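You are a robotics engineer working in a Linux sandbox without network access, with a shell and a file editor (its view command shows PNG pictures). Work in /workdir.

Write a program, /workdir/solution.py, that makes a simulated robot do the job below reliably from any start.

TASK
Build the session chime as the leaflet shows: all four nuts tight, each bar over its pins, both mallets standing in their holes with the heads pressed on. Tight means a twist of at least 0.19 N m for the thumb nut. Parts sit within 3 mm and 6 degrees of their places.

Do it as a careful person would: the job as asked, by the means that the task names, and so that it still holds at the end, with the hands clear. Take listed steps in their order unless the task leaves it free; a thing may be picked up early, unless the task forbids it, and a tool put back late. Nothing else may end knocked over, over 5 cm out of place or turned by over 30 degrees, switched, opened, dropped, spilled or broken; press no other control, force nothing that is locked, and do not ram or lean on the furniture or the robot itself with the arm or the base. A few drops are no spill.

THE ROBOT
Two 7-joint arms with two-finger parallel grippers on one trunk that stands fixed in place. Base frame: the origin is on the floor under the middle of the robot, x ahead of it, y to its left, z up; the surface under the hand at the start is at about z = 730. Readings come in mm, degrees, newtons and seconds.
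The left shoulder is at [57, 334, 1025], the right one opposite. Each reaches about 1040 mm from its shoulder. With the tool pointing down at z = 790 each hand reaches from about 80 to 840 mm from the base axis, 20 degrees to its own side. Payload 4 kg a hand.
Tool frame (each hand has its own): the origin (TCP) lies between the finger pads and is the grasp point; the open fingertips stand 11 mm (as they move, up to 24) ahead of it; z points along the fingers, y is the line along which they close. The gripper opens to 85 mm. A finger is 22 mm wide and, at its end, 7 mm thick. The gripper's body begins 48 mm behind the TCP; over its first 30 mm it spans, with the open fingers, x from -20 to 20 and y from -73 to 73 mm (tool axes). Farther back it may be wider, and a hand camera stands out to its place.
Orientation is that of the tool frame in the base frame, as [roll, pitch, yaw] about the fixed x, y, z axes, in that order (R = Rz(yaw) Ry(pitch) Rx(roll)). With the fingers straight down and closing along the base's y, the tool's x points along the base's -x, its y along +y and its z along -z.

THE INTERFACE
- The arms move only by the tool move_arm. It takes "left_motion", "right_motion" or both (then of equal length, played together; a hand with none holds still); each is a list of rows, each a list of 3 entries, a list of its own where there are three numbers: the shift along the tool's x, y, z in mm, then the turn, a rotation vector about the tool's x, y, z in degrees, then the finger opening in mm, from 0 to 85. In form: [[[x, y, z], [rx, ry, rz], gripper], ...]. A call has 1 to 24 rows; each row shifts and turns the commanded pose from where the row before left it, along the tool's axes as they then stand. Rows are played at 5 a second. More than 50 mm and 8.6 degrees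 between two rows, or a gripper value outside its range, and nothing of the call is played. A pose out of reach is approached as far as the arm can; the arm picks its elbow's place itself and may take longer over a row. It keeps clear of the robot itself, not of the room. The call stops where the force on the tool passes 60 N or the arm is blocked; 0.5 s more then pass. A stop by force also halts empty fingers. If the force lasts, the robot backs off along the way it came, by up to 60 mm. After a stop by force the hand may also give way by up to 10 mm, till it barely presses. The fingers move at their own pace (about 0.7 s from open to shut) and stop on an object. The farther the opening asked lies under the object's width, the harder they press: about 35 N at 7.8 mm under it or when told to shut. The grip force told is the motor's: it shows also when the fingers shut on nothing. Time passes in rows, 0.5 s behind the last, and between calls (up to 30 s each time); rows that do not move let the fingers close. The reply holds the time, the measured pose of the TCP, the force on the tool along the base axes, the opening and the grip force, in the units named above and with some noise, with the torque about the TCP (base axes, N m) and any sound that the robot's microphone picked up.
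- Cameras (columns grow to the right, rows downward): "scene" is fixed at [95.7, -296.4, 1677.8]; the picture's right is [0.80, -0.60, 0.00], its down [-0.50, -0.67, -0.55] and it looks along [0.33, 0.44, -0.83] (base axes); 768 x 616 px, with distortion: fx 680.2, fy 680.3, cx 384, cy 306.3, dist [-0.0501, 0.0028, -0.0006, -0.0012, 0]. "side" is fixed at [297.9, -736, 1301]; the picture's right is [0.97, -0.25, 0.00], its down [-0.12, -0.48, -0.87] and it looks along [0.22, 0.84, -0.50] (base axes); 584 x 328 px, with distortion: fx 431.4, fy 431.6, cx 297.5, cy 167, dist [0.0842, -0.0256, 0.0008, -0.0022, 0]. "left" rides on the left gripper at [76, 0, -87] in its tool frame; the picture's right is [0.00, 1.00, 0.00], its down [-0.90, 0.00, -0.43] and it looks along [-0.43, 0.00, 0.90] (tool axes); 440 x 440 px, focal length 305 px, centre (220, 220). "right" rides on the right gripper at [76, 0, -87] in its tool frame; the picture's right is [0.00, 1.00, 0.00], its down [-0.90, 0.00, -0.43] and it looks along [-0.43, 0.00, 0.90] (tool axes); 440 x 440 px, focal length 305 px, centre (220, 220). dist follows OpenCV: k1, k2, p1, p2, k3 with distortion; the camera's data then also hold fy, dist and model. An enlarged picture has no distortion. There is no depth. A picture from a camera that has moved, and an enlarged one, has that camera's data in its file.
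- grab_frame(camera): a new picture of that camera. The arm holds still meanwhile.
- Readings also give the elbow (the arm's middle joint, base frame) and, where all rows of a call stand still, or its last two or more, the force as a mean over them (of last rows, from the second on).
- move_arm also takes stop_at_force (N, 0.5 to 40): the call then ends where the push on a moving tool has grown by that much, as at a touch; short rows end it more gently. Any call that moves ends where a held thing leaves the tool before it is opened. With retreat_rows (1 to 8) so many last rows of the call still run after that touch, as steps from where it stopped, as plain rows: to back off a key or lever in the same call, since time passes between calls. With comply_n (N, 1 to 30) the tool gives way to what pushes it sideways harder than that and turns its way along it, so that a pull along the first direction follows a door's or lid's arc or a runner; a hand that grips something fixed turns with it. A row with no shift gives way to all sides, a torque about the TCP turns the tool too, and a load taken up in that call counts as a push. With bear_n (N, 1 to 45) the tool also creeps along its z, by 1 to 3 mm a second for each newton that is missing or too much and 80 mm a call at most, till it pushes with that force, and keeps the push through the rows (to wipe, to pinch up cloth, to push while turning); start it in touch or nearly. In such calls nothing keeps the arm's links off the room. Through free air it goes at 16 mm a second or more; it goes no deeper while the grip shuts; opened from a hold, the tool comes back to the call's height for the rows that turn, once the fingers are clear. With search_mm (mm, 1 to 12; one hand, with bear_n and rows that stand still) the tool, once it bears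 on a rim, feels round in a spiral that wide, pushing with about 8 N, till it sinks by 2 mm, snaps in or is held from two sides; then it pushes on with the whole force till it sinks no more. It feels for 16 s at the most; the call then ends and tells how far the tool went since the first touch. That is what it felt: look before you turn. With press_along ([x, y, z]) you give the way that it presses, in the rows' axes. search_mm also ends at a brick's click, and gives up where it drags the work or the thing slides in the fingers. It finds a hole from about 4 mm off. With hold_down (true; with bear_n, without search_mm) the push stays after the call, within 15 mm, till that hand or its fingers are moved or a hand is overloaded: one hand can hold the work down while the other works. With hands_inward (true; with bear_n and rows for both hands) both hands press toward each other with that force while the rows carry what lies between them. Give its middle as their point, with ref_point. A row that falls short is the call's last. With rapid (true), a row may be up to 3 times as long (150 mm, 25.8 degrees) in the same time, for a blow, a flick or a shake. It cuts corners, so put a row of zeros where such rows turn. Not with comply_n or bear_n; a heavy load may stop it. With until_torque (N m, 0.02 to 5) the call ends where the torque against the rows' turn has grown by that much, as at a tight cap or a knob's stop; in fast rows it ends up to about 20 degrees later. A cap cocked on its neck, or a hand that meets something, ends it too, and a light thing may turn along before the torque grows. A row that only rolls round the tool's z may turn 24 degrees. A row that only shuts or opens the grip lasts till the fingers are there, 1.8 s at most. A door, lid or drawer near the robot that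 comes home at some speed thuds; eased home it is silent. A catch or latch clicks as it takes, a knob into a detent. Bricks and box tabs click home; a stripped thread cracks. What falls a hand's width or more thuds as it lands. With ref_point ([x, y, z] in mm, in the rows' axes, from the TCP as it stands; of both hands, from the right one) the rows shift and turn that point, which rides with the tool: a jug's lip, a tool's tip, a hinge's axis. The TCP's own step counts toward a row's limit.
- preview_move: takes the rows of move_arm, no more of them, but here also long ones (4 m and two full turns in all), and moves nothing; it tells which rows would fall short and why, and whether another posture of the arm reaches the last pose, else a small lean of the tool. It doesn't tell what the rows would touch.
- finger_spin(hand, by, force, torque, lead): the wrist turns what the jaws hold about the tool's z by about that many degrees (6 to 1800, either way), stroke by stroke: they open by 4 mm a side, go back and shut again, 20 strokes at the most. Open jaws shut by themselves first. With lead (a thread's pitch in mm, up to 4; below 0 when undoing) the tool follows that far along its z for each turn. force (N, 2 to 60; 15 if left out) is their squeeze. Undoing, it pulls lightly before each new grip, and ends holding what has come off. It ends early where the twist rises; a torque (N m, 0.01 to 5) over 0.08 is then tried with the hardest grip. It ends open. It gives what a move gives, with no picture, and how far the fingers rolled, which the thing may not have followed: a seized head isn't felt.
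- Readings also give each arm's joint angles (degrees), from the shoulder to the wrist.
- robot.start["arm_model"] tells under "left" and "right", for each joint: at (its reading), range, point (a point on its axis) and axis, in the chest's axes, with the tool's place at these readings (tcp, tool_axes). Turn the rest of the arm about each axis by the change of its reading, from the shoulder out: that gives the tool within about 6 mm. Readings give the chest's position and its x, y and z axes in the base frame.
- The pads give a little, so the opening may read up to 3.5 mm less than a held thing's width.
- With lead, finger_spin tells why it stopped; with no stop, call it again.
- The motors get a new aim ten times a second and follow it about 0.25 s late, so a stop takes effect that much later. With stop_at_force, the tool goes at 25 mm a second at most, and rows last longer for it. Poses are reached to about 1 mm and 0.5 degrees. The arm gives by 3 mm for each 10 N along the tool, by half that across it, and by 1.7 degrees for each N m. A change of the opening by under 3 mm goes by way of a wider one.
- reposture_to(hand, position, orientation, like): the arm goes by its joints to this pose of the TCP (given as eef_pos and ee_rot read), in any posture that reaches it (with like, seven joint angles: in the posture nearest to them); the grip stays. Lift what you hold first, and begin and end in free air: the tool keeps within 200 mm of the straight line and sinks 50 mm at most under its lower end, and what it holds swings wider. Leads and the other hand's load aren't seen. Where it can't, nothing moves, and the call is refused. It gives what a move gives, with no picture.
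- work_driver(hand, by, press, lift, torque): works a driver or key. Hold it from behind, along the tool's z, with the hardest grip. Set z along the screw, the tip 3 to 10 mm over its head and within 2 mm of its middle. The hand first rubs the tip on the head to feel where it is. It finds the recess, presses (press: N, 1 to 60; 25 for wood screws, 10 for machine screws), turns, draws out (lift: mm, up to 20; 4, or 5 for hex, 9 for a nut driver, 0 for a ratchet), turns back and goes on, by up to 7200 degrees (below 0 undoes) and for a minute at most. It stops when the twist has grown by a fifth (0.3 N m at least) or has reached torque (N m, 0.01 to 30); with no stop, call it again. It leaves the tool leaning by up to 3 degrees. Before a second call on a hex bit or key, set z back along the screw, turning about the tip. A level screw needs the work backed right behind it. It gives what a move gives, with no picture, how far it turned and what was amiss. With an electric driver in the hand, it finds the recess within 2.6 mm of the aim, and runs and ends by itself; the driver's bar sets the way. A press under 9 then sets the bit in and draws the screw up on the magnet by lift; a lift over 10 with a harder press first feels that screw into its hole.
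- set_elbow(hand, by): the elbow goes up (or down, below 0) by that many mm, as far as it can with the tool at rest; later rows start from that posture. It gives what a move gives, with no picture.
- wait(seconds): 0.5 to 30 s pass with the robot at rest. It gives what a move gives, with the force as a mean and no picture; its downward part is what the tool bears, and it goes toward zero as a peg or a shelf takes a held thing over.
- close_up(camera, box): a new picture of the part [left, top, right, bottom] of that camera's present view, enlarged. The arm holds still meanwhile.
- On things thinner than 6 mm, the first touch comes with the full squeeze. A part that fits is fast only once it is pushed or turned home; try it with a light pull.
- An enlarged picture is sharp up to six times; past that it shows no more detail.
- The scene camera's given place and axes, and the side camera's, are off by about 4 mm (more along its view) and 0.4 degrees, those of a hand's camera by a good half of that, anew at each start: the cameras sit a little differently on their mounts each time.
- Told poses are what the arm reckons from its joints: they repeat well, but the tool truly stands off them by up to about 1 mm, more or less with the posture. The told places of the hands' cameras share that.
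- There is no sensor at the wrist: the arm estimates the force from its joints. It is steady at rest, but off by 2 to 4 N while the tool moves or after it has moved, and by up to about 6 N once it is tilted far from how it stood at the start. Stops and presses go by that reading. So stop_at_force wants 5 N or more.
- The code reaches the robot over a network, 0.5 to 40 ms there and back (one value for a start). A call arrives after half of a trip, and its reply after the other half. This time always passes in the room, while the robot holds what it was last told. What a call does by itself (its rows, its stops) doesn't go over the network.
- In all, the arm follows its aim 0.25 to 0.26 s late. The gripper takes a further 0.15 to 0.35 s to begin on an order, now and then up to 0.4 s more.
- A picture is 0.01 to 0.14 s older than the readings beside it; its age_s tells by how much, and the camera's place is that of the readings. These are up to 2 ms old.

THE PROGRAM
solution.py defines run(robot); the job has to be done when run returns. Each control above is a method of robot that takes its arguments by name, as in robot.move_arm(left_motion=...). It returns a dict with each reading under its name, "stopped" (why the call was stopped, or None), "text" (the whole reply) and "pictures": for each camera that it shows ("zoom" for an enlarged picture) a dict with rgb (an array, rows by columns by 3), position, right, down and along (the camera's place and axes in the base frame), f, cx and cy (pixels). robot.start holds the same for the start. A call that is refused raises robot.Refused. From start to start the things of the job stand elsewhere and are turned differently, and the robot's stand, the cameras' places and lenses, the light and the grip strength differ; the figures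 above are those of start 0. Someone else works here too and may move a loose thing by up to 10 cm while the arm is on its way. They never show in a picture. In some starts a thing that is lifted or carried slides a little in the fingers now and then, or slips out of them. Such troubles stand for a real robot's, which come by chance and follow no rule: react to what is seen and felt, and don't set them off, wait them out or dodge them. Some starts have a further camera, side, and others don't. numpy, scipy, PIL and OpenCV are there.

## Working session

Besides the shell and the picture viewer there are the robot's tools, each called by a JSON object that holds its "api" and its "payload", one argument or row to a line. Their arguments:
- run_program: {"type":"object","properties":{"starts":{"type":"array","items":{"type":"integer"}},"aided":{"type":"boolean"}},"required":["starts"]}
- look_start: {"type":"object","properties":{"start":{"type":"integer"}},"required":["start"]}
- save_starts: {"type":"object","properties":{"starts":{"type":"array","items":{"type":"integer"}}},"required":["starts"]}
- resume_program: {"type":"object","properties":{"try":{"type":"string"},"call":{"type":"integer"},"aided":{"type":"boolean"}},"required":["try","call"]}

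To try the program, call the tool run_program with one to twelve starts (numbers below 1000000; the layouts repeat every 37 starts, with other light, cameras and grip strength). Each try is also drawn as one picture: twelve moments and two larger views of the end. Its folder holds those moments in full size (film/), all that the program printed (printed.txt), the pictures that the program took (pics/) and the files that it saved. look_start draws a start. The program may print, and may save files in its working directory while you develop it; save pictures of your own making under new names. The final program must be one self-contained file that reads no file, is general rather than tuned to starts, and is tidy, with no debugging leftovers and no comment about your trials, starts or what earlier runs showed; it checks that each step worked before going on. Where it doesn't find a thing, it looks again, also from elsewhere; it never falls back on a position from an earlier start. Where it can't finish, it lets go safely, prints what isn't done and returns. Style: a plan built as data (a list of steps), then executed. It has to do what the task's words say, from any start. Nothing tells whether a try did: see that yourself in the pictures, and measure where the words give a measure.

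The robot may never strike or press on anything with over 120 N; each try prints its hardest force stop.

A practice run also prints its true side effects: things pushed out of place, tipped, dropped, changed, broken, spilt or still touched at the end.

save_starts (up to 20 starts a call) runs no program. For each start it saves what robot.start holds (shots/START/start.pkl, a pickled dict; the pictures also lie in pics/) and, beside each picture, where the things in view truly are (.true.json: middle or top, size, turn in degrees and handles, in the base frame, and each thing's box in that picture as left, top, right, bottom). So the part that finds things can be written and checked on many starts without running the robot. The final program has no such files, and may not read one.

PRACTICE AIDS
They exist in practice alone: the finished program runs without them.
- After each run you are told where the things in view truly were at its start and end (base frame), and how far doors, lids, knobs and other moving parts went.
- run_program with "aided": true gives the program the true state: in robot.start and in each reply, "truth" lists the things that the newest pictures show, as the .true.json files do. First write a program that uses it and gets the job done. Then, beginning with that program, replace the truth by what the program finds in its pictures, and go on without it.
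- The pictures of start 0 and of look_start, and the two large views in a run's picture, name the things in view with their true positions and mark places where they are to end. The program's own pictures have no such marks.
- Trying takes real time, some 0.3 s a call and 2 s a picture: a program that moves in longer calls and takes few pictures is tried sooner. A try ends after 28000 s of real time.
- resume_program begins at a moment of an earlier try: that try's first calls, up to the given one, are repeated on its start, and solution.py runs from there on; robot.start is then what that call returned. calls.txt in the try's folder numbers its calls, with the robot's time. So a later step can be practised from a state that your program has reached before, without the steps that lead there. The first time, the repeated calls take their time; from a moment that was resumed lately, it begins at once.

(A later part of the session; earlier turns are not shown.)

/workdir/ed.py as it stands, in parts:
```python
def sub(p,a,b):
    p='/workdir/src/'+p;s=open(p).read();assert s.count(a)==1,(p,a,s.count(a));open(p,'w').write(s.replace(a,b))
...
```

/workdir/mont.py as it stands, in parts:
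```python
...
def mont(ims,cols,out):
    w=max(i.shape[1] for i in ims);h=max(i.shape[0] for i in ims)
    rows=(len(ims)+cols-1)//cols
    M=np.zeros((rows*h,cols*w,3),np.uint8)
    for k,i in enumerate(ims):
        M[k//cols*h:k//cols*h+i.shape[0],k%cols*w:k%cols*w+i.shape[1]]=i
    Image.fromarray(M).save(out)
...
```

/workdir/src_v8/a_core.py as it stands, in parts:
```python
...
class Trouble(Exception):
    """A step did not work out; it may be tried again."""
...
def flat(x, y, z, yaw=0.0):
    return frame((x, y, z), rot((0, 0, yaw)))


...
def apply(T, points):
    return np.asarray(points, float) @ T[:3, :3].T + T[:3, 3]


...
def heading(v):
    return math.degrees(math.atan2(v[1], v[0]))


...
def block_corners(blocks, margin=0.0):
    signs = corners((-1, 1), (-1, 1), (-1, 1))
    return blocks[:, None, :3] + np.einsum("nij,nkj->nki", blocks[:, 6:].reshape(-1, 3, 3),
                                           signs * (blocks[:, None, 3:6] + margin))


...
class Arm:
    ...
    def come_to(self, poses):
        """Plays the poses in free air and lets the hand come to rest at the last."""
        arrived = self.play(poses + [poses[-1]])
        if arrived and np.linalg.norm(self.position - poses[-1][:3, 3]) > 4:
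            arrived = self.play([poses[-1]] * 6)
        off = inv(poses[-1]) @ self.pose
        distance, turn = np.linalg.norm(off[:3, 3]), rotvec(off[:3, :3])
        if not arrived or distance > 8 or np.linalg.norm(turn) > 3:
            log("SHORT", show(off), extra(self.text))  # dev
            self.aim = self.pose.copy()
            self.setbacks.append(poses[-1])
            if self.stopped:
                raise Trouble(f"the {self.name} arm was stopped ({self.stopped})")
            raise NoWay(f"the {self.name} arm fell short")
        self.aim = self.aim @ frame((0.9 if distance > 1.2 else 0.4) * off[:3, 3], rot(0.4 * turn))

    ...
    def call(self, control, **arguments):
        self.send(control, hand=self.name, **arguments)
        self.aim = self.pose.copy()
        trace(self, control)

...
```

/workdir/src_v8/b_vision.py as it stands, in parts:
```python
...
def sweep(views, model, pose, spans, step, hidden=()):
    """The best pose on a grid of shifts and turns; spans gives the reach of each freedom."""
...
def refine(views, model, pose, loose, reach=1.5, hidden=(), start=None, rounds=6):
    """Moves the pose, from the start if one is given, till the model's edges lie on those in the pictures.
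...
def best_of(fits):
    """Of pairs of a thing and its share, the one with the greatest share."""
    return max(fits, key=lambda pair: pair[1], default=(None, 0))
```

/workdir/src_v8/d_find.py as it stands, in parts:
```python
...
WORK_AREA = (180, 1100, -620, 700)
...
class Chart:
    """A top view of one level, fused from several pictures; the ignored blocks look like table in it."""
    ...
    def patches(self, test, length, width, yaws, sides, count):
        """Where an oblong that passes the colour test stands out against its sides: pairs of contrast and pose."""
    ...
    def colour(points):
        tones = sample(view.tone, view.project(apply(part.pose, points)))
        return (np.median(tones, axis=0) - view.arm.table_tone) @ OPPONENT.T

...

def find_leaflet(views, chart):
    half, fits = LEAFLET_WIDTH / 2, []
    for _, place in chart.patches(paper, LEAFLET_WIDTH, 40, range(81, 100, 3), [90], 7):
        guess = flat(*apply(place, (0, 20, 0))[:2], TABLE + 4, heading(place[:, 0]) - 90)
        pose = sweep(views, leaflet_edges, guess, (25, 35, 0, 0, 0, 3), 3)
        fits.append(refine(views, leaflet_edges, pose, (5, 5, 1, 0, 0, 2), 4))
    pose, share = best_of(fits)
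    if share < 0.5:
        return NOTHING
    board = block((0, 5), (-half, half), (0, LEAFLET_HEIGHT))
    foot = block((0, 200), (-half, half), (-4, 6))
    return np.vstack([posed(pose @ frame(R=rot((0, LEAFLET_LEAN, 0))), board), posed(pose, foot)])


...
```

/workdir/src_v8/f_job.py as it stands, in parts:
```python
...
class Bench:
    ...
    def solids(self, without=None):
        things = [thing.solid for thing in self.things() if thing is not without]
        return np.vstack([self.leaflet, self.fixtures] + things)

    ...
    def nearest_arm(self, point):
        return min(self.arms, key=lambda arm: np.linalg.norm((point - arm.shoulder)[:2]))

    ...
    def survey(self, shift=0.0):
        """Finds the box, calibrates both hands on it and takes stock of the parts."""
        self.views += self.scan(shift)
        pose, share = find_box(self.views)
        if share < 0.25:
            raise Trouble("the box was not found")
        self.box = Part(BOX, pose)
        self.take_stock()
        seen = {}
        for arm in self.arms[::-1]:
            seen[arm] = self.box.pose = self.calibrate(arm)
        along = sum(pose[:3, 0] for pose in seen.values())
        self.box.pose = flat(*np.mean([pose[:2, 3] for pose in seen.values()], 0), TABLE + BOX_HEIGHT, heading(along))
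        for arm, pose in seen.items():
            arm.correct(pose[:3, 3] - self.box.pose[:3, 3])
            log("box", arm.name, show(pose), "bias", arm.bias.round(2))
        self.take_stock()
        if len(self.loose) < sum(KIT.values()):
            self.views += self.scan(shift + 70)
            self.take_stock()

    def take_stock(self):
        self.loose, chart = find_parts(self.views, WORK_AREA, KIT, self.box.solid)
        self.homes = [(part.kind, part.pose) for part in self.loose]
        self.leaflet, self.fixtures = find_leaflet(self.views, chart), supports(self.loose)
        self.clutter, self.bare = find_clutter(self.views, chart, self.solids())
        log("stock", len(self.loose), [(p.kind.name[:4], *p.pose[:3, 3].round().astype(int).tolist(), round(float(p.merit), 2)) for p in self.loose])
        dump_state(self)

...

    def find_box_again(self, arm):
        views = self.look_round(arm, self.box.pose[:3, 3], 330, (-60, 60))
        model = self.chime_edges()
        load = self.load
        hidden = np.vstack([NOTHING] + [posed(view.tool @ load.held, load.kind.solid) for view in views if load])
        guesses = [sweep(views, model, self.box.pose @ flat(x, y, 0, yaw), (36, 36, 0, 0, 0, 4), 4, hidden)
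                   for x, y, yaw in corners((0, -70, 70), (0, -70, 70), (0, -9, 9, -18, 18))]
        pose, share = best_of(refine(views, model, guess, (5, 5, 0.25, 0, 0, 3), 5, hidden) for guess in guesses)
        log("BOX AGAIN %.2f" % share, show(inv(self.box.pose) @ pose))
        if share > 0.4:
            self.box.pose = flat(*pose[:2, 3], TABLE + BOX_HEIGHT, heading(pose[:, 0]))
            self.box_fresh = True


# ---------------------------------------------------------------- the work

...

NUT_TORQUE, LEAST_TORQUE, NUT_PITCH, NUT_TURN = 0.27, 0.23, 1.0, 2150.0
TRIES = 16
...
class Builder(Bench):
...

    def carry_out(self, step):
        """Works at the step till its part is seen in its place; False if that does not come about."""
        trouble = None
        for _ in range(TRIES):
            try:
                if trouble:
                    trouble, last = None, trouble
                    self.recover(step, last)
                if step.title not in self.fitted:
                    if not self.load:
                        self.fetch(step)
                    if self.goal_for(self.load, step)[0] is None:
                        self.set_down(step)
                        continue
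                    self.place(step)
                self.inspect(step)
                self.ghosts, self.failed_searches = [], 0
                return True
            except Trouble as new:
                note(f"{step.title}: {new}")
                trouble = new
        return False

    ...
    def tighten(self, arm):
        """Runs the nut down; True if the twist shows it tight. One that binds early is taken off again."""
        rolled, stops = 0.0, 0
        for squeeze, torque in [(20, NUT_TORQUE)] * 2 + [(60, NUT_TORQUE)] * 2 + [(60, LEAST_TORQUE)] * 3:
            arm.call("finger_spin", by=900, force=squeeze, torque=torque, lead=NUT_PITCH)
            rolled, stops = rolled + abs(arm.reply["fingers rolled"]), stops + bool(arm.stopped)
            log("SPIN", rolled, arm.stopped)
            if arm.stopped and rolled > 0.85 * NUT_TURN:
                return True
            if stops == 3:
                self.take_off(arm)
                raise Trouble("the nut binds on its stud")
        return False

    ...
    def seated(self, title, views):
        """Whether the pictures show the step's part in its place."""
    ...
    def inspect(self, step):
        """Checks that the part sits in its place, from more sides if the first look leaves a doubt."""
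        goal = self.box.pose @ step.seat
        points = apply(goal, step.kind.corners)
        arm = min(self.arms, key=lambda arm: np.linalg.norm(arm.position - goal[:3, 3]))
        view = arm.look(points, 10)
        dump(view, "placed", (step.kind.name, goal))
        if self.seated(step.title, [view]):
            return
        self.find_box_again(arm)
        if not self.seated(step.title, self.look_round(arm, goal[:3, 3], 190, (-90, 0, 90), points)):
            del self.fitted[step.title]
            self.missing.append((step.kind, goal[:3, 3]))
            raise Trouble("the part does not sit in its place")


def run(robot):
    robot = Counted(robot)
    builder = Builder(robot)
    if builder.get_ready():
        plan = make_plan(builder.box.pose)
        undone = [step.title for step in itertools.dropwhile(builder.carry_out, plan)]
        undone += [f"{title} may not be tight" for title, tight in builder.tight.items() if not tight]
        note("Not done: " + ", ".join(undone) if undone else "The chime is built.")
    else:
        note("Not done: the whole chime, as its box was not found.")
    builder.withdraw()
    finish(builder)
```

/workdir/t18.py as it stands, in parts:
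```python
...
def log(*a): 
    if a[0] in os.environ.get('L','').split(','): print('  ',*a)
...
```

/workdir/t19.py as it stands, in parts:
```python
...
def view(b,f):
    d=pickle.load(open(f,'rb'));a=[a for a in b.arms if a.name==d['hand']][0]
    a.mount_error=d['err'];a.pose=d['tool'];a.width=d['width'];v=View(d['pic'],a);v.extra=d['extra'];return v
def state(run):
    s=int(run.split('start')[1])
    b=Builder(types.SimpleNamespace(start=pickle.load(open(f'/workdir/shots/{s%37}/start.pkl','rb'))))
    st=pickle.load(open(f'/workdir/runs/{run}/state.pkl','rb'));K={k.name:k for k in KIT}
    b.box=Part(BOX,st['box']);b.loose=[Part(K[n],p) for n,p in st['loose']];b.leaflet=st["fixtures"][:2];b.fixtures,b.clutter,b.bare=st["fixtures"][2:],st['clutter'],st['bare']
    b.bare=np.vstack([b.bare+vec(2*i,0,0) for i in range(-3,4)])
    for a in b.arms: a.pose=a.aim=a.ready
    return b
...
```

```bash
cd /workdir && cat ed.py && python3 - <<'E'
from ed import *
sub('d_find.py','''def find_leaflet(views, chart):
    half, fits = LEAFLET_WIDTH / 2, []
    for _, place in chart.patches(paper, LEAFLET_WIDTH, 40, range(81, 100, 3), [90], 7):
        guess = flat(*apply(place, (0, 20, 0))[:2], TABLE + 4, heading(place[:, 0]) - 90)
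        pose = sweep(views, leaflet_edges, guess, (25, 35, 0, 0, 0, 3), 3)
        fits.append(refine(views, leaflet_edges, pose, (5, 5, 1, 0, 0, 2), 4))
    pose, share = best_of(fits)
    if share < 0.5:
''','''def find_leaflet(views, chart, box):
    """The blocks of the leaflet that stands behind the box."""
    half, fits = LEAFLET_WIDTH / 2, []
    for _, place in chart.patches(paper, LEAFLET_WIDTH, 40, range(81, 100, 3), [90], 12):
        behind, aside, _ = place[:3, 3] - box.middle
        if behind > 0 and abs(aside) < 0.6 * LEAFLET_WIDTH:
            guess = flat(*apply(place, (0, 20, 0))[:2], TABLE + 4, heading(place[:, 0]) - 90)
            pose = sweep(views, leaflet_edges, guess, (25, 35, 0, 0, 0, 3), 3)
            fits.append(refine(views, leaflet_edges, pose, (5, 5, 1, 0, 0, 2), 4))
    pose, share = best_of(fits)
    log("leaflet", [(round(float(s), 2), *p[:2, 3].round().tolist()) for p, s in fits])
    if share < 0.45:
''')
sub('f_job.py','find_leaflet(self.views, chart), supports','find_leaflet(self.views, chart, self.box), supports')
sub('f_job.py','if len(self.loose) < sum(KIT.values()):','if len(self.loose) < sum(KIT.values()) or not len(self.leaflet):')
sub('a_core.py','''            self.setbacks.append(poses[-1])
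            if self.stopped:''','''            self.setbacks += [poses[-1]] * (4 if self.stopped else 1)
            if self.stopped:''')
sub('f_job.py','NUT_PITCH, NUT_TURN = 0.27, 0.23, 1.0, 2150.0','NUT_PITCH, NUT_TURN = 0.27, 0.2, 1.0, 2150.0')
sub('f_job.py','''        for squeeze, torque in [(20, NUT_TORQUE)] * 2 + [(60, NUT_TORQUE)] * 2 + [(60, LEAST_TORQUE)] * 3:
            arm.call("finger_spin", by=900, force=squeeze, torque=torque, lead=NUT_PITCH)
''','''        for _ in range(14):
            # Weak fingers slip on a nut that is down, so the torque asked for sinks as they roll on.
            left = NUT_TURN - rolled
            torque = float(np.interp(left, (-750, -250), (LEAST_TORQUE, NUT_TORQUE)))
            arm.call("finger_spin", by=min(max(left + 300, 200), 900), force=20 if left > 700 else 60, torque=torque,
                     lead=NUT_PITCH)
''')
sub('f_job.py','log("SPIN", rolled, arm.stopped)','log("SPIN", rolled, round(torque, 3), arm.stopped)')
sub('f_job.py','''    def find_box_again(self, arm):
        views''','''    def find_box_again(self, arm):
        """Measures the box's pose anew; returns the pictures of it."""
        views''')
sub('f_job.py','''            self.box_fresh = True

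''','''            self.box_fresh = True
        return views

''')
sub('f_job.py','''            raise Trouble("the part does not sit in its place")

''','''            raise Trouble("the part does not sit in its place")

    def review(self, plan):
        """The steps of those bars that a last look over the chime does not show on their pins."""
        views = []
        with contextlib.suppress(Trouble):
            views = self.find_box_again(self.nearest_arm(self.box.middle))
        return [step for step in plan if step.kind in BARS and not self.seated(step.title, views)]

''')
sub('f_job.py','''        undone = [step.title for step in itertools.dropwhile(builder.carry_out, plan)]
''','''        undone = builder.work_through(plan) or builder.work_through(builder.review(plan))
''')
sub('f_job.py','''    def carry_out(self, step):''','''    def work_through(self, steps):
        """Carries out the steps in their order; returns the titles of those that are left undone."""
        return [step.title for step in itertools.dropwhile(self.carry_out, steps)]

    def carry_out(self, step):''')
E
cat t18.py | head -30
cat > t70.py <<'E'
from t19 import *
for run in sys.argv[1:]:
    b=state(run);vs=[view(b,f) for f in sorted(glob.glob(f'/workdir/runs/{run}/v*_survey.pkl'))[:8]]
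    chart=Chart(vs,WORK_AREA,TABLE+15)
    L=find_leaflet(vs,chart,b.box)
    print(run,L[1:,:2].round(),b.leaflet[1,:2].round(),flush=True)
E
./mk x_none; L=leaflet python3 t70.py 028_start77 028_start47 023_start52 025_start1 028_start87 027_start42 027_start9 2>&1 | cut -c1-250
```

```text
def sub(p,a,b):
    p='/workdir/src/'+p;s=open(p).read();assert s.count(a)==1,(p,a,s.count(a));open(p,'w').write(s.replace(a,b))
def cut(p,a,b,new):
    p='/workdir/src/'+p;s=open(p).read();i=s.index(a);k=s.index(b,i);open(p,'w').write(s[:i]+new+s[k:])
import sys,time,pickle,glob,types,os
os.chdir('/tmp'); sys.path.insert(0,'/workdir')
from mont import mont
src=''.join(open(f).read() for f in sorted(glob.glob('/workdir/src/[a-w]_*.py'))+['/workdir/src/dev.py'])
exec(compile(src,'lib','exec'),globals())
def log(*a): 
    if a[0] in os.environ.get('L','').split(','): print('  ',*a)
def fake(run):
    s=int(run.split('start')[1])
    R=types.SimpleNamespace(start=pickle.load(open(f'/workdir/shots/{s}/start.pkl','rb')))
    b=Builder(R);arms={a.name:a for a in b.arms}
    fs=sorted(glob.glob(f'/workdir/runs/{run}/v*.pkl'))
    b.views=[]
    for f in fs:
        d=pickle.load(open(f,'rb'));a=arms[d['hand']];a.mount_error=d['err']
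        if 'survey' in f:
            a.pose=d['tool'];a.width=d['width'];b.views.append(View(d['pic'],a))
    for a in b.arms: a.pose=a.aim=a.ready
    return b
if __name__=='__main__':
  from t15 import TR
  for run in sys.argv[1:]:
    b=fake(run);s=int(run.split('start')[1]);t=time.time()
    pose,sh=find_box(b.views)
    if s in TR and abs(wrap(heading(pose[:,0])-TR[s][2]))>90: pose=pose@flat(0,0,0,180)
    b.box=Part(BOX,pose);b.take_stock()
    print(run,'box %.2f'%sh,len(b.loose),'min merit %.2f'%min(p.merit for p in b.loose),len(b.clutter),'%.0fs'%(time.time()-t))
    for step in make_plan(pose):
        t=time.time()
        try:
   leaflet [(0.96, 877.0, 120.0)]
028_start77 [[977. 121.]] [ 976. -610.]
   leaflet [(0.55, 832.0, 11.0), (0.22, 977.0, -15.0), (0.23, 872.0, 3.0), (0.32, 1035.0, 264.0), (0.2, 1034.0, -248.0), (0.28, 894.0, 33.0), (0.23, 1040.0, -108.0)]
028_start47 [[932.   9.]] [933.  10.]
   leaflet [(0.55, 813.0, 80.0), (0.25, 944.0, 60.0), (0.25, 1016.0, 274.0), (0.18, 1012.0, -40.0), (0.26, 851.0, 75.0), (0.3, 793.0, 90.0)]
023_start52 [[913.  86.]] [917.  88.]
   leaflet [(0.68, 766.0, 45.0), (0.27, 885.0, 34.0), (0.29, 799.0, 35.0), (0.24, 782.0, 260.0), (0.32, 754.0, 35.0)]
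025_start1 [[866.  42.]] [868.  46.]
   leaflet [(0.63, 814.0, 3.0), (0.24, 941.0, -32.0), (0.26, 849.0, -7.0), (0.29, 1027.0, 242.0), (0.33, 869.0, -16.0), (0.47, 828.0, 279.0)]
028_start87 [[913.  -3.]] [916.  -4.]
   leaflet [(0.63, 758.0, -44.0), (0.29, 880.0, -13.0), (0.28, 794.0, -56.0), (0.31, 1035.0, -93.0), (0.41, 775.0, 236.0), (0.31, 749.0, -42.0)]
027_start42 [[858. -46.]] [862. -46.]
   leaflet [(0.26, 908.0, -16.0), (0.73, 782.0, 10.0), (0.22, 978.0, 194.0), (0.28, 817.0, -6.0), (0.2, 977.0, -156.0), (0.29, 761.0, 13.0), (0.24, 898.0, 262.0)]
027_start9 [[882.  10.]] [883.  10.]
```

```bash
cd /workdir && cp -r src src_v9 && ./fin /tmp/final.py && python3 unused.py /tmp/final.py; awk 'length>120' /tmp/final.py; ./mk x_none
```

```text
2404 lines
unused local leaflet_edges _eye
unused local pad_edges _eye
unused def run
undefined set()
```

{"api": "run_program", "payload": {
  "starts": [77,85,74,75,80,81,82,89]
}}

```text
start 77: the program ran to its end; ended at 1833 s after 563 calls; force stops 0; side effects: none; picture: runs/030_start77/film.png
truly, at the start (base frame, mm): sound box middle [641.0, 132.0, 758.0], turned -90.0 degrees; pin rail middle [765.0, 165.0, 743.0], turned -89.0 degrees; pin rail middle [826.0, 109.0, 743.0], turned -96.0 degrees; red bar middle [656.0, 419.0, 747.0], turned 5.0 degrees; orange bar middle [781.0, 430.0, 747.0], turned 5.0 degrees; yellow bar middle [572.0, 411.0, 747.0], turned 5.0 degrees; green bar middle [823.0, 433.0, 747.0], turned 5.0 degrees; blue bar middle [698.0, 422.0, 747.0], turned 5.0 degrees; purple bar middle [614.0, 415.0, 747.0], turned 5.0 degrees; pink bar middle [1001.0, 412.0, 733.0], turned -22.0 degrees; mallet stick middle [644.0, -154.0, 809.0], turned 78.0 degrees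; mallet stick middle [693.0, -164.0, 809.0], turned 78.0 degrees; thumb nut middle [513.0, 144.0, 737.0], turned -155.0 degrees; thumb nut middle [448.0, -95.0, 737.0], turned -149.0 degrees; thumb nut middle [839.0, -109.0, 737.0], turned -52.0 degrees; thumb nut middle [773.0, -188.0, 737.0], turned -89.0 degrees
truly, at the end (base frame, mm): sound box middle [641.0, 132.0, 758.0], turned -90.0 degrees; pin rail middle [677.0, 150.0, 779.0], turned -93.0 degrees; pin rail middle [606.0, 150.0, 779.0], turned 93.0 degrees; red bar middle [642.0, 258.0, 783.0], turned -90.0 degrees; orange bar middle [642.0, 222.0, 783.0], turned 90.0 degrees; yellow bar middle [642.0, 186.0, 783.0], turned -90.0 degrees; green bar middle [641.0, 151.0, 783.0], turned 90.0 degrees; blue bar middle [641.0, 115.0, 783.0], turned -90.0 degrees; purple bar middle [641.0, 78.0, 783.0], turned -90.0 degrees; pink bar middle [642.0, 41.0, 783.0], turned -90.0 degrees; mallet stick middle [611.0, -36.0, 815.0], turned 135.0 degrees; mallet stick middle [671.0, -37.0, 815.0], turned -178.0 degrees; thumb nut middle [669.0, 4.0, 785.0], turned 147.0 degrees; thumb nut middle [599.0, 296.0, 785.0], turned -79.0 degrees; thumb nut middle [613.0, 5.0, 785.0], turned 3.0 degrees; thumb nut middle [685.0, 296.0, 785.0], turned -38.0 degrees
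#262 thumb nut 4: there is no free way for the hand
#417 pink bar: the pink bar had to be pulled into reach
#436 pink bar: the pink bar had to be pulled into reach
#561 The chime is built.
fitted 17 real 2269 s cpu 145 elbows 460 -391 rss 556

start 85: the program ran to its end; ended at 1831 s after 476 calls; force stops 0; side effects: none; picture: runs/030_start85/film.png
truly, at the start (base frame, mm): sound box middle [425.0, -14.0, 758.0], turned -171.0 degrees; pin rail middle [657.0, 41.0, 743.0], turned -86.0 degrees; pin rail middle [718.0, 37.0, 743.0], turned -88.0 degrees; red bar middle [649.0, 347.0, 747.0], turned -13.0 degrees; orange bar middle [772.0, 319.0, 747.0], turned -13.0 degrees; yellow bar middle [567.0, 365.0, 747.0], turned -13.0 degrees; green bar middle [813.0, 310.0, 747.0], turned -13.0 degrees; blue bar middle [690.0, 338.0, 747.0], turned -13.0 degrees; purple bar middle [608.0, 356.0, 747.0], turned -13.0 degrees; pink bar middle [479.0, 131.0, 733.0], turned -110.0 degrees; mallet stick middle [593.0, -226.0, 809.0], turned 81.0 degrees; mallet stick middle [643.0, -234.0, 809.0], turned 81.0 degrees; thumb nut middle [601.0, -377.0, 737.0], turned -92.0 degrees; thumb nut middle [435.0, -152.0, 737.0], turned -119.0 degrees; thumb nut middle [469.0, -320.0, 737.0], turned -25.0 degrees; thumb nut middle [625.0, -324.0, 737.0], turned -21.0 degrees
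truly, at the end (base frame, mm): sound box middle [425.0, -13.0, 758.0], turned -171.0 degrees; pin rail middle [448.0, -45.0, 779.0], turned 6.0 degrees; pin rail middle [437.0, 26.0, 779.0], turned 12.0 degrees; red bar middle [550.0, 8.0, 783.0], turned -171.0 degrees; orange bar middle [515.0, 2.0, 783.0], turned -171.0 degrees; yellow bar middle [478.0, -3.0, 783.0], turned -171.0 degrees; green bar middle [444.0, -10.0, 783.0], turned 9.0 degrees; blue bar middle [408.0, -15.0, 783.0], turned -171.0 degrees; purple bar middle [372.0, -22.0, 783.0], turned -170.0 degrees; pink bar middle [337.0, -27.0, 783.0], turned -171.0 degrees; mallet stick middle [254.0, -10.0, 815.0], turned 144.0 degrees; mallet stick middle [263.0, -69.0, 815.0], turned 118.0 degrees; thumb nut middle [304.0, -61.0, 785.0], turned -158.0 degrees; thumb nut middle [580.0, 57.0, 785.0], turned -111.0 degrees; thumb nut middle [295.0, -6.0, 785.0], turned -8.0 degrees; thumb nut middle [594.0, -29.0, 785.0], turned -48.0 degrees
#170 thumb nut 3: the box is not where it was
#474 The chime is built.
fitted 17 real 2403 s cpu 64 elbows 352 -423 rss 394

start 74: the program ran to its end; ended at 1500 s after 465 calls; force stops 0; side effects: none; picture: runs/030_start74/film.png
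truly, at the start (base frame, mm): sound box middle [383.0, 40.0, 758.0], turned -102.0 degrees; pin rail middle [666.0, 42.0, 743.0], turned -92.0 degrees; pin rail middle [717.0, 135.0, 743.0], turned -93.0 degrees; red bar middle [462.0, 362.0, 747.0], turned 4.0 degrees; orange bar middle [588.0, 370.0, 747.0], turned 4.0 degrees; yellow bar middle [378.0, 357.0, 747.0], turned 4.0 degrees; green bar middle [630.0, 373.0, 747.0], turned 4.0 degrees; blue bar middle [504.0, 365.0, 747.0], turned 4.0 degrees; purple bar middle [420.0, 359.0, 747.0], turned 4.0 degrees; pink bar middle [551.0, 103.0, 733.0], turned 151.0 degrees; mallet stick middle [621.0, -164.0, 809.0], turned 77.0 degrees; mallet stick middle [670.0, -174.0, 809.0], turned 77.0 degrees; thumb nut middle [539.0, -207.0, 737.0], turned 94.0 degrees; thumb nut middle [555.0, -115.0, 737.0], turned 7.0 degrees; thumb nut middle [410.0, -203.0, 737.0], turned -123.0 degrees; thumb nut middle [616.0, -37.0, 737.0], turned -112.0 degrees
truly, at the end (base frame, mm): sound box middle [382.0, 40.0, 758.0], turned -102.0 degrees; pin rail middle [352.0, 66.0, 779.0], turned -99.0 degrees; pin rail middle [421.0, 50.0, 779.0], turned -106.0 degrees; red bar middle [410.0, 164.0, 783.0], turned -103.0 degrees; orange bar middle [402.0, 129.0, 783.0], turned -102.0 degrees; yellow bar middle [394.0, 93.0, 783.0], turned -103.0 degrees; green bar middle [386.0, 59.0, 783.0], turned -103.0 degrees; blue bar middle [379.0, 24.0, 783.0], turned -103.0 degrees; purple bar middle [371.0, -13.0, 783.0], turned -103.0 degrees; pink bar middle [363.0, -47.0, 783.0], turned 78.0 degrees; mallet stick middle [316.0, -118.0, 815.0], turned 137.0 degrees; mallet stick middle [375.0, -131.0, 815.0], turned 134.0 degrees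; thumb nut middle [382.0, -91.0, 785.0], turned 117.0 degrees; thumb nut middle [460.0, 191.0, 785.0], turned 42.0 degrees; thumb nut middle [328.0, -79.0, 785.0], turned -76.0 degrees; thumb nut middle [375.0, 209.0, 785.0], turned -114.0 degrees
#174 thumb nut 4: the nut is not where it was
#463 The chime is built.
fitted 17 real 1923 s cpu 69 elbows 462 -432 rss 421

start 75: the program ran to its end; ended at 1507 s after 468 calls; force stops 0; side effects: none; picture: runs/030_start75/film.png
truly, at the start (base frame, mm): sound box middle [471.0, 42.0, 758.0], turned 95.0 degrees; pin rail middle [618.0, 106.0, 743.0], turned -74.0 degrees; pin rail middle [730.0, 101.0, 743.0], turned -88.0 degrees; red bar middle [586.0, 354.0, 747.0], turned -2.0 degrees; orange bar middle [712.0, 350.0, 747.0], turned -2.0 degrees; yellow bar middle [502.0, 357.0, 747.0], turned -2.0 degrees; green bar middle [754.0, 349.0, 747.0], turned -2.0 degrees; blue bar middle [628.0, 353.0, 747.0], turned -2.0 degrees; purple bar middle [544.0, 355.0, 747.0], turned -2.0 degrees; pink bar middle [345.0, 303.0, 733.0], turned 172.0 degrees; mallet stick middle [641.0, -168.0, 809.0], turned 85.0 degrees; mallet stick middle [691.0, -172.0, 809.0], turned 85.0 degrees; thumb nut middle [566.0, -239.0, 737.0], turned -169.0 degrees; thumb nut middle [781.0, -271.0, 737.0], turned -111.0 degrees; thumb nut middle [484.0, -344.0, 737.0], turned 159.0 degrees; thumb nut middle [402.0, -230.0, 737.0], turned 135.0 degrees
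truly, at the end (base frame, mm): sound box middle [470.0, 41.0, 758.0], turned 95.0 degrees; pin rail middle [436.0, 19.0, 779.0], turned -88.0 degrees; pin rail middle [507.0, 25.0, 779.0], turned -82.0 degrees; red bar middle [482.0, -86.0, 783.0], turned -85.0 degrees; orange bar middle [478.0, -50.0, 783.0], turned -85.0 degrees; yellow bar middle [475.0, -14.0, 783.0], turned -85.0 degrees; green bar middle [472.0, 21.0, 783.0], turned -85.0 degrees; blue bar middle [468.0, 57.0, 783.0], turned -85.0 degrees; purple bar middle [465.0, 94.0, 783.0], turned -85.0 degrees; pink bar middle [462.0, 130.0, 783.0], turned 95.0 degrees; mallet stick middle [485.0, 212.0, 815.0], turned 120.0 degrees; mallet stick middle [425.0, 206.0, 815.0], turned 90.0 degrees; thumb nut middle [431.0, 166.0, 785.0], turned -107.0 degrees; thumb nut middle [442.0, -126.0, 785.0], turned -149.0 degrees; thumb nut middle [528.0, -119.0, 785.0], turned 128.0 degrees; thumb nut middle [487.0, 170.0, 785.0], turned -168.0 degrees
#466 The chime is built.
fitted 17 real 1949 s cpu 61 elbows 363 -358 rss 410

start 80: the program ran to its end; ended at 3946 s after 1258 calls; force stops 0; side effects: none; picture: runs/030_start80/film.png
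truly, at the start (base frame, mm): sound box middle [558.0, 78.0, 758.0], turned -91.0 degrees; pin rail middle [693.0, 74.0, 743.0], turned -91.0 degrees; pin rail middle [738.0, 102.0, 743.0], turned 90.0 degrees; red bar middle [578.0, 375.0, 747.0], turned -4.0 degrees; orange bar middle [703.0, 366.0, 747.0], turned -4.0 degrees; yellow bar middle [494.0, 381.0, 747.0], turned -4.0 degrees; green bar middle [745.0, 362.0, 747.0], turned -4.0 degrees; blue bar middle [620.0, 372.0, 747.0], turned -4.0 degrees; purple bar middle [536.0, 378.0, 747.0], turned -4.0 degrees; pink bar middle [367.0, 98.0, 733.0], turned 72.0 degrees; mallet stick middle [628.0, -158.0, 809.0], turned 93.0 degrees; mallet stick middle [678.0, -155.0, 809.0], turned 93.0 degrees; thumb nut middle [583.0, -226.0, 737.0], turned 94.0 degrees; thumb nut middle [373.0, -17.0, 737.0], turned 30.0 degrees; thumb nut middle [441.0, -16.0, 737.0], turned -109.0 degrees; thumb nut middle [429.0, -96.0, 737.0], turned -93.0 degrees
truly, at the end (base frame, mm): sound box middle [558.0, 77.0, 758.0], turned -90.0 degrees; pin rail middle [593.0, 95.0, 779.0], turned -93.0 degrees; pin rail middle [522.0, 96.0, 779.0], turned 93.0 degrees; red bar middle [578.0, 375.0, 747.0], turned -4.0 degrees; orange bar middle [703.0, 366.0, 747.0], turned -4.0 degrees; yellow bar middle [494.0, 381.0, 747.0], turned -4.0 degrees; green bar middle [745.0, 362.0, 747.0], turned -4.0 degrees; blue bar middle [620.0, 372.0, 747.0], turned -4.0 degrees; purple bar middle [536.0, 378.0, 747.0], turned -4.0 degrees; pink bar middle [367.0, 98.0, 733.0], turned 72.0 degrees; mallet stick middle [628.0, -158.0, 809.0], turned 93.0 degrees; mallet stick middle [678.0, -155.0, 809.0], turned 93.0 degrees; thumb nut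 middle [583.0, -226.0, 737.0], turned 94.0 degrees; thumb nut middle [602.0, 241.0, 785.0], turned 86.0 degrees; thumb nut middle [515.0, 242.0, 785.0], turned -111.0 degrees; thumb nut middle [529.0, -50.0, 785.0], turned -121.0 degrees
#157 thumb nut 4: no nut can be reached
#216 thumb nut 4: no nut can be reached
#278 thumb nut 4: no nut can be reached
#338 thumb nut 4: no nut can be reached
#401 thumb nut 4: no nut can be reached
#468 thumb nut 4: no nut can be reached
#557 thumb nut 4: the nut is not where it was
#636 thumb nut 4: a nut was not found
#718 thumb nut 4: a nut was not found
#797 thumb nut 4: a nut was not found
#877 thumb nut 4: a nut was not found
#935 thumb nut 4: no nut can be reached
#1011 thumb nut 4: no nut can be reached
#1095 thumb nut 4: the nut had to be pulled into reach
#1170 thumb nut 4: no nut can be reached
#1256 thumb nut 4: a nut was not found
#1256 Not done: thumb nut 4, red bar, orange bar, yellow bar, green bar, blue bar, purple bar, p
fitted 5 real 4352 s cpu 866 elbows 482 -474 rss 527

start 81: the program ran to its end; ended at 1690 s after 484 calls; force stops 0; side effects: none; picture: runs/030_start81/film.png
truly, at the start (base frame, mm): sound box middle [537.0, -34.0, 758.0], turned -90.0 degrees; pin rail middle [673.0, 34.0, 743.0], turned -88.0 degrees; pin rail middle [721.0, -62.0, 743.0], turned -90.0 degrees; red bar middle [529.0, 303.0, 747.0], turned -3.0 degrees; orange bar middle [655.0, 298.0, 747.0], turned -3.0 degrees; yellow bar middle [445.0, 307.0, 747.0], turned -3.0 degrees; green bar middle [697.0, 296.0, 747.0], turned -3.0 degrees; blue bar middle [571.0, 302.0, 747.0], turned -3.0 degrees; purple bar middle [487.0, 305.0, 747.0], turned -3.0 degrees; pink bar middle [869.0, 180.0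, 733.0], turned 84.0 degrees; mallet stick middle [630.0, -288.0, 809.0], turned 96.0 degrees; mallet stick middle [679.0, -283.0, 809.0], turned 96.0 degrees; thumb nut middle [623.0, -393.0, 737.0], turned -76.0 degrees; thumb nut middle [542.0, -278.0, 737.0], turned -69.0 degrees; thumb nut middle [315.0, -171.0, 737.0], turned -76.0 degrees; thumb nut middle [381.0, -58.0, 737.0], turned 34.0 degrees
truly, at the end (base frame, mm): sound box middle [537.0, -35.0, 758.0], turned -90.0 degrees; pin rail middle [573.0, -17.0, 779.0], turned -93.0 degrees; pin rail middle [502.0, -17.0, 779.0], turned -87.0 degrees; red bar middle [538.0, 92.0, 783.0], turned 90.0 degrees; orange bar middle [537.0, 56.0, 783.0], turned 90.0 degrees; yellow bar middle [537.0, 19.0, 783.0], turned 90.0 degrees; green bar middle [538.0, -18.0, 783.0], turned 90.0 degrees; blue bar middle [538.0, -53.0, 783.0], turned 90.0 degrees; purple bar middle [538.0, -89.0, 783.0], turned 90.0 degrees; pink bar middle [538.0, -125.0, 783.0], turned 90.0 degrees; mallet stick middle [506.0, -203.0, 815.0], turned 61.0 degrees; mallet stick middle [566.0, -203.0, 815.0], turned 77.0 degrees; thumb nut middle [565.0, -162.0, 785.0], turned -138.0 degrees; thumb nut middle [509.0, -162.0, 785.0], turned -129.0 degrees; thumb nut middle [581.0, 129.0, 785.0], turned -99.0 degrees; thumb nut middle [494.0, 129.0, 785.0], turned -13.0 degrees
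#52 rail 1: the rail is not where it was
#347 pink bar: the pink bar had to be pulled into reach
#482 The chime is built.
fitted 17 real 2177 s cpu 248 elbows 385 -405 rss 414

start 82: the program ran to its end; ended at 1650 s after 493 calls; force stops 0; side effects: none; picture: runs/030_start82/film.png
truly, at the start (base frame, mm): sound box middle [395.0, 69.0, 758.0], turned 49.0 degrees; pin rail middle [634.0, 136.0, 743.0], turned 75.0 degrees; pin rail middle [734.0, 47.0, 743.0], turned -88.0 degrees; red bar middle [545.0, 388.0, 747.0], turned 19.0 degrees; orange bar middle [664.0, 429.0, 747.0], turned 19.0 degrees; yellow bar middle [465.0, 361.0, 747.0], turned 19.0 degrees; green bar middle [704.0, 442.0, 747.0], turned 19.0 degrees; blue bar middle [585.0, 402.0, 747.0], turned 19.0 degrees; purple bar middle [505.0, 375.0, 747.0], turned 19.0 degrees; pink bar middle [841.0, 376.0, 733.0], turned 152.0 degrees; mallet stick middle [573.0, -172.0, 809.0], turned 91.0 degrees; mallet stick middle [623.0, -172.0, 809.0], turned 91.0 degrees; thumb nut middle [467.0, -273.0, 737.0], turned 35.0 degrees; thumb nut middle [748.0, -264.0, 737.0], turned -147.0 degrees; thumb nut middle [669.0, -300.0, 737.0], turned 152.0 degrees; thumb nut middle [515.0, -190.0, 737.0], turned -140.0 degrees
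truly, at the end (base frame, mm): sound box middle [395.0, 70.0, 758.0], turned 48.0 degrees; pin rail middle [357.0, 79.0, 779.0], turned -135.0 degrees; pin rail middle [410.0, 32.0, 779.0], turned -128.0 degrees; red bar middle [312.0, -26.0, 783.0], turned 48.0 degrees; orange bar middle [336.0, 0.0, 783.0], turned 48.0 degrees; yellow bar middle [360.0, 28.0, 783.0], turned 48.0 degrees; green bar middle [384.0, 55.0, 783.0], turned 49.0 degrees; blue bar middle [407.0, 82.0, 783.0], turned 48.0 degrees; purple bar middle [431.0, 109.0, 783.0], turned 49.0 degrees; pink bar middle [454.0, 137.0, 783.0], turned 49.0 degrees; mallet stick middle [484.0, 215.0, 815.0], turned 123.0 degrees; mallet stick middle [530.0, 176.0, 815.0], turned 83.0 degrees; thumb nut middle [459.0, 183.0, 785.0], turned 100.0 degrees; thumb nut middle [500.0, 147.0, 785.0], turned -140.0 degrees; thumb nut middle [254.0, -25.0, 785.0], turned 131.0 degrees; thumb nut middle [319.0, -82.0, 785.0], turned -165.0 degrees
#190 thumb nut 4: the box is not where it was
#336 pink bar: the pink bar had to be pulled into reach
#491 The chime is built.
fitted 17 real 2090 s cpu 112 elbows 406 -367 rss 420

start 89: the program ran to its end; ended at 1479 s after 445 calls; force stops 0; side effects: none; picture: runs/030_start89/film.png
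truly, at the start (base frame, mm): sound box middle [583.0, 27.0, 758.0], turned -87.0 degrees; pin rail middle [719.0, 57.0, 743.0], turned -90.0 degrees; pin rail middle [761.0, 14.0, 743.0], turned -88.0 degrees; red bar middle [552.0, 342.0, 747.0], turned -14.0 degrees; orange bar middle [674.0, 312.0, 747.0], turned -14.0 degrees; yellow bar middle [470.0, 362.0, 747.0], turned -14.0 degrees; green bar middle [715.0, 302.0, 747.0], turned -14.0 degrees; blue bar middle [593.0, 332.0, 747.0], turned -14.0 degrees; purple bar middle [511.0, 352.0, 747.0], turned -14.0 degrees; pink bar middle [633.0, 322.0, 747.0], turned -14.0 degrees; mallet stick middle [673.0, -241.0, 809.0], turned 95.0 degrees; mallet stick middle [723.0, -237.0, 809.0], turned 95.0 degrees; thumb nut middle [399.0, -41.0, 737.0], turned 106.0 degrees; thumb nut middle [553.0, -258.0, 737.0], turned -49.0 degrees; thumb nut middle [763.0, -391.0, 737.0], turned 9.0 degrees; thumb nut middle [409.0, -109.0, 737.0], turned -151.0 degrees
truly, at the end (base frame, mm): sound box middle [583.0, 27.0, 758.0], turned -87.0 degrees; pin rail middle [617.0, 47.0, 779.0], turned -90.0 degrees; pin rail middle [546.0, 43.0, 779.0], turned -84.0 degrees; red bar middle [576.0, 154.0, 783.0], turned -87.0 degrees; orange bar middle [577.0, 118.0, 783.0], turned -87.0 degrees; yellow bar middle [580.0, 81.0, 783.0], turned -87.0 degrees; green bar middle [582.0, 46.0, 783.0], turned -87.0 degrees; blue bar middle [584.0, 10.0, 783.0], turned -87.0 degrees; purple bar middle [586.0, -26.0, 783.0], turned -87.0 degrees; pink bar middle [588.0, -63.0, 783.0], turned -87.0 degrees; mallet stick middle [622.0, -140.0, 815.0], turned 150.0 degrees; mallet stick middle [562.0, -143.0, 815.0], turned 149.0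 degrees; thumb nut middle [617.0, 193.0, 785.0], turned 164.0 degrees; thumb nut middle [617.0, -99.0, 785.0], turned -42.0 degrees; thumb nut middle [562.0, -102.0, 785.0], turned 9.0 degrees; thumb nut middle [530.0, 189.0, 785.0], turned -133.0 degrees
#443 The chime is built.
fitted 17 real 1858 s cpu 62 elbows 425 -391 rss 409
```

```bash
cd /workdir; grep -E "stock|leaflet|GRIP|NOTE|LOCATE|PULL" runs/030_start80/log.txt | cut -c1-900 | head -24; cat > t71.py <<'E'
from t19 import *
run=sys.argv[1]
b=state(run)
vs=[view(b,f) for f in sorted(glob.glob(f'/workdir/runs/{run}/v*_survey.pkl'))[:8]]
ch=Chart(vs,WORK_AREA,TABLE+15)
im=np.clip((ch.colour@np.linalg.inv(OPPONENT).T+0.0)*110+128,0,255).astype('u1')
im2=np.dstack([ch.odd*200]*3).astype('u1')
out=[]
for m in (im,im2):
    m=cv2.resize(m,None,fx=1.5,fy=1.5)
    for blocks,c in ((b.clutter,(255,0,0)),(b.solids(),(0,255,0))):
        for p in block_corners(blocks):
            h=cv2.convexHull(np.round((p[:,:2]-ch.origin)/CELL*1.5).astype('i4'));cv2.polylines(m,[h],True,c,1)
    out.append(m[::-1])
mont(out,2,'/workdir/v/a.png')
print([(c[:6].round().tolist()) for c in b.clutter if abs(c[0]-583)<120 and abs(c[1]+226)<120])
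E
python3 t71.py 030_start80
```

```text
leaflet [(0.89, 765.0, 57.0), (0.23, 883.0, 47.0), (0.5, 758.0, 333.0), (0.29, 784.0, 55.0), (0.22, 919.0, 225.0), (0.39, 752.0, 283.0), (0.33, 741.0, 65.0)]
stock 17 [('nut', 440, -16, 745, 0.83), ('pink', 365, 98, 737, 0.78), ('nut', 372, -17, 745, 0.72), ('blue', 617, 373, 750, 0.66), ('yell', 491, 382, 750, 0.64), ('purp', 533, 379, 750, 0.63), ('stic', 676, -155, 883, 0.62), ('rail', 736, 102, 742, 0.62), ('stic', 626, -158, 883, 0.62), ('rail', 691, 74, 742, 0.61), ('nut', 582, -227, 745, 0.61), ('nut', 428, -97, 745, 0.61), ('red ', 575, 376, 750, 0.6), ('oran', 700, 366, 750, 0.59), ('gree', 742, 363, 750, 0.58), ('head', 308, -191, 752, 0.55), ('head', 415, -208, 752, 0.54)]
leaflet [(0.96, 768.0, 57.0), (0.22, 885.0, 47.0), (0.46, 761.0, 332.0), (0.3, 786.0, 55.0), (0.2, 957.0, 243.0), (0.47, 769.0, 337.0), (0.33, 741.0, 64.0)]
stock 17 [('pink', 367, 98, 735, 0.87), ('purp', 536, 378, 750, 0.85), ('yell', 494, 381, 750, 0.84), ('nut', 442, -17, 745, 0.82), ('oran', 704, 365, 750, 0.8), ('gree', 746, 362, 750, 0.8), ('blue', 620, 371, 750, 0.79), ('red ', 578, 375, 750, 0.78), ('nut', 374, -18, 745, 0.74), ('stic', 628, -158, 883, 0.69), ('rail', 693, 74, 742, 0.65), ('nut', 429, -97, 745, 0.65), ('stic', 678, -156, 883, 0.65), ('rail', 739, 102, 742, 0.63), ('head', 309, -191, 752, 0.63), ('head', 416, -208, 752, 0.56), ('nut', 673, -581, 745, 0.32)]
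GRIP rail 1 left ([693.4, 73.9, 741.7], [-0.0, 0.0, 89.0]) cost 15 tilt 0 roll 0 skew 0 bite 9.5 off 0 shy 0.0 of 4490 left 0
GRIP rail 2 left ([738.6, 101.7, 741.9], [0.0, -0.0, 90.0]) cost 29 tilt 5 roll 5 skew 0 bite 8.0 off 0 shy 0.0 of 2080 left 0
GRIP thumb nut 1 left ([441.6, -16.8, 744.8], [0.0, 0.0, 0.0]) cost 9 tilt 0 roll 0 skew 0 bite 10.0 off 0 shy 0.0 of 12101 left 0
GRIP thumb nut 2 left ([373.7, -17.6, 744.5], [0.0, -0.0, 0.0]) cost 10 tilt 0 roll 0 skew 0 bite 10.0 off 0 shy 0.0 of 8309 left 0
GRIP thumb nut 3 right ([429.3, -97.1, 744.6], [0.0, -0.0, 0.0]) cost 5 tilt 0 roll 0 skew 0 bite 10.0 off 0 shy 0.0 of 4701 left 0
NOTE thumb nut 4: no nut can be reached
LOCATE nut 0.29 ([641.6, 316.3, 745.4], [4.9, 89.4, -4.8]) middle [634.1 317.1 745.3] tilt 90
LOCATE nut 0.23 ([676.6, 320.4, 746.6], [-35.0, 43.5, 92.6]) middle [676.4 314.7 741.7] tilt 49
LOCATE nut 0.14 ([343.3, 104.4, 746.4], [75.1, 9.7, -144.6]) middle [349.1 106.2 742.1] tilt 55
LOCATE nut 0.95 ([582.7, -226.3, 746.5], [-0.0, -0.0, 0.0]) middle [ 582.7 -226.3  739. ] tilt 0
NOTE thumb nut 4: no nut can be reached
LOCATE nut 0.17 ([604.5, 217.5, 782.0], [-24.0, 84.3, 26.3]) middle [598.2 213.5 781.5] tilt 87
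LOCATE nut 0.52 ([626.5, 317.2, 759.6], [-124.9, 4.9, 125.4]) middle [634.  316.6 759.6] tilt 90
LOCATE nut 0.29 ([368.1, 94.4, 741.5], [70.9, 51.5, -90.5]) middle [370.4 101.3 739.8] tilt 77
LOCATE nut 0.95 ([582.7, -226.3, 746.2], [-0.0, -0.0, 0.0]) middle [ 582.7 -226.3  738.7] tilt 0
NOTE thumb nut 4: no nut can be reached
LOCATE nut 0.21 ([694.8, 296.1, 767.8], [-36.7, 32.0, 87.0]) middle [695.3 290.9 762.4] tilt 44
LOCATE nut 0.39 ([709.9, 312.0, 765.8], [-127.9, 5.5, 121.7]) middle [717.3 311.3 766.1] tilt 93
LOCATE nut 0.44 ([479.2, 328.9, 738.1], [-128.4, 5.3, 121.6]) middle [486.7 328.3 738.5] tilt 93
LOCATE nut 0.96 ([582.7, -226.3, 746.1], [-0.0, -0.0, 0.0]) middle [ 582.7 -226.3  738.6] tilt 0
[[584.0, -238.0, 782.0, 11.0, 3.0, 52.0], [582.0, -226.0, 782.0, 15.0, 13.0, 52.0]]
```

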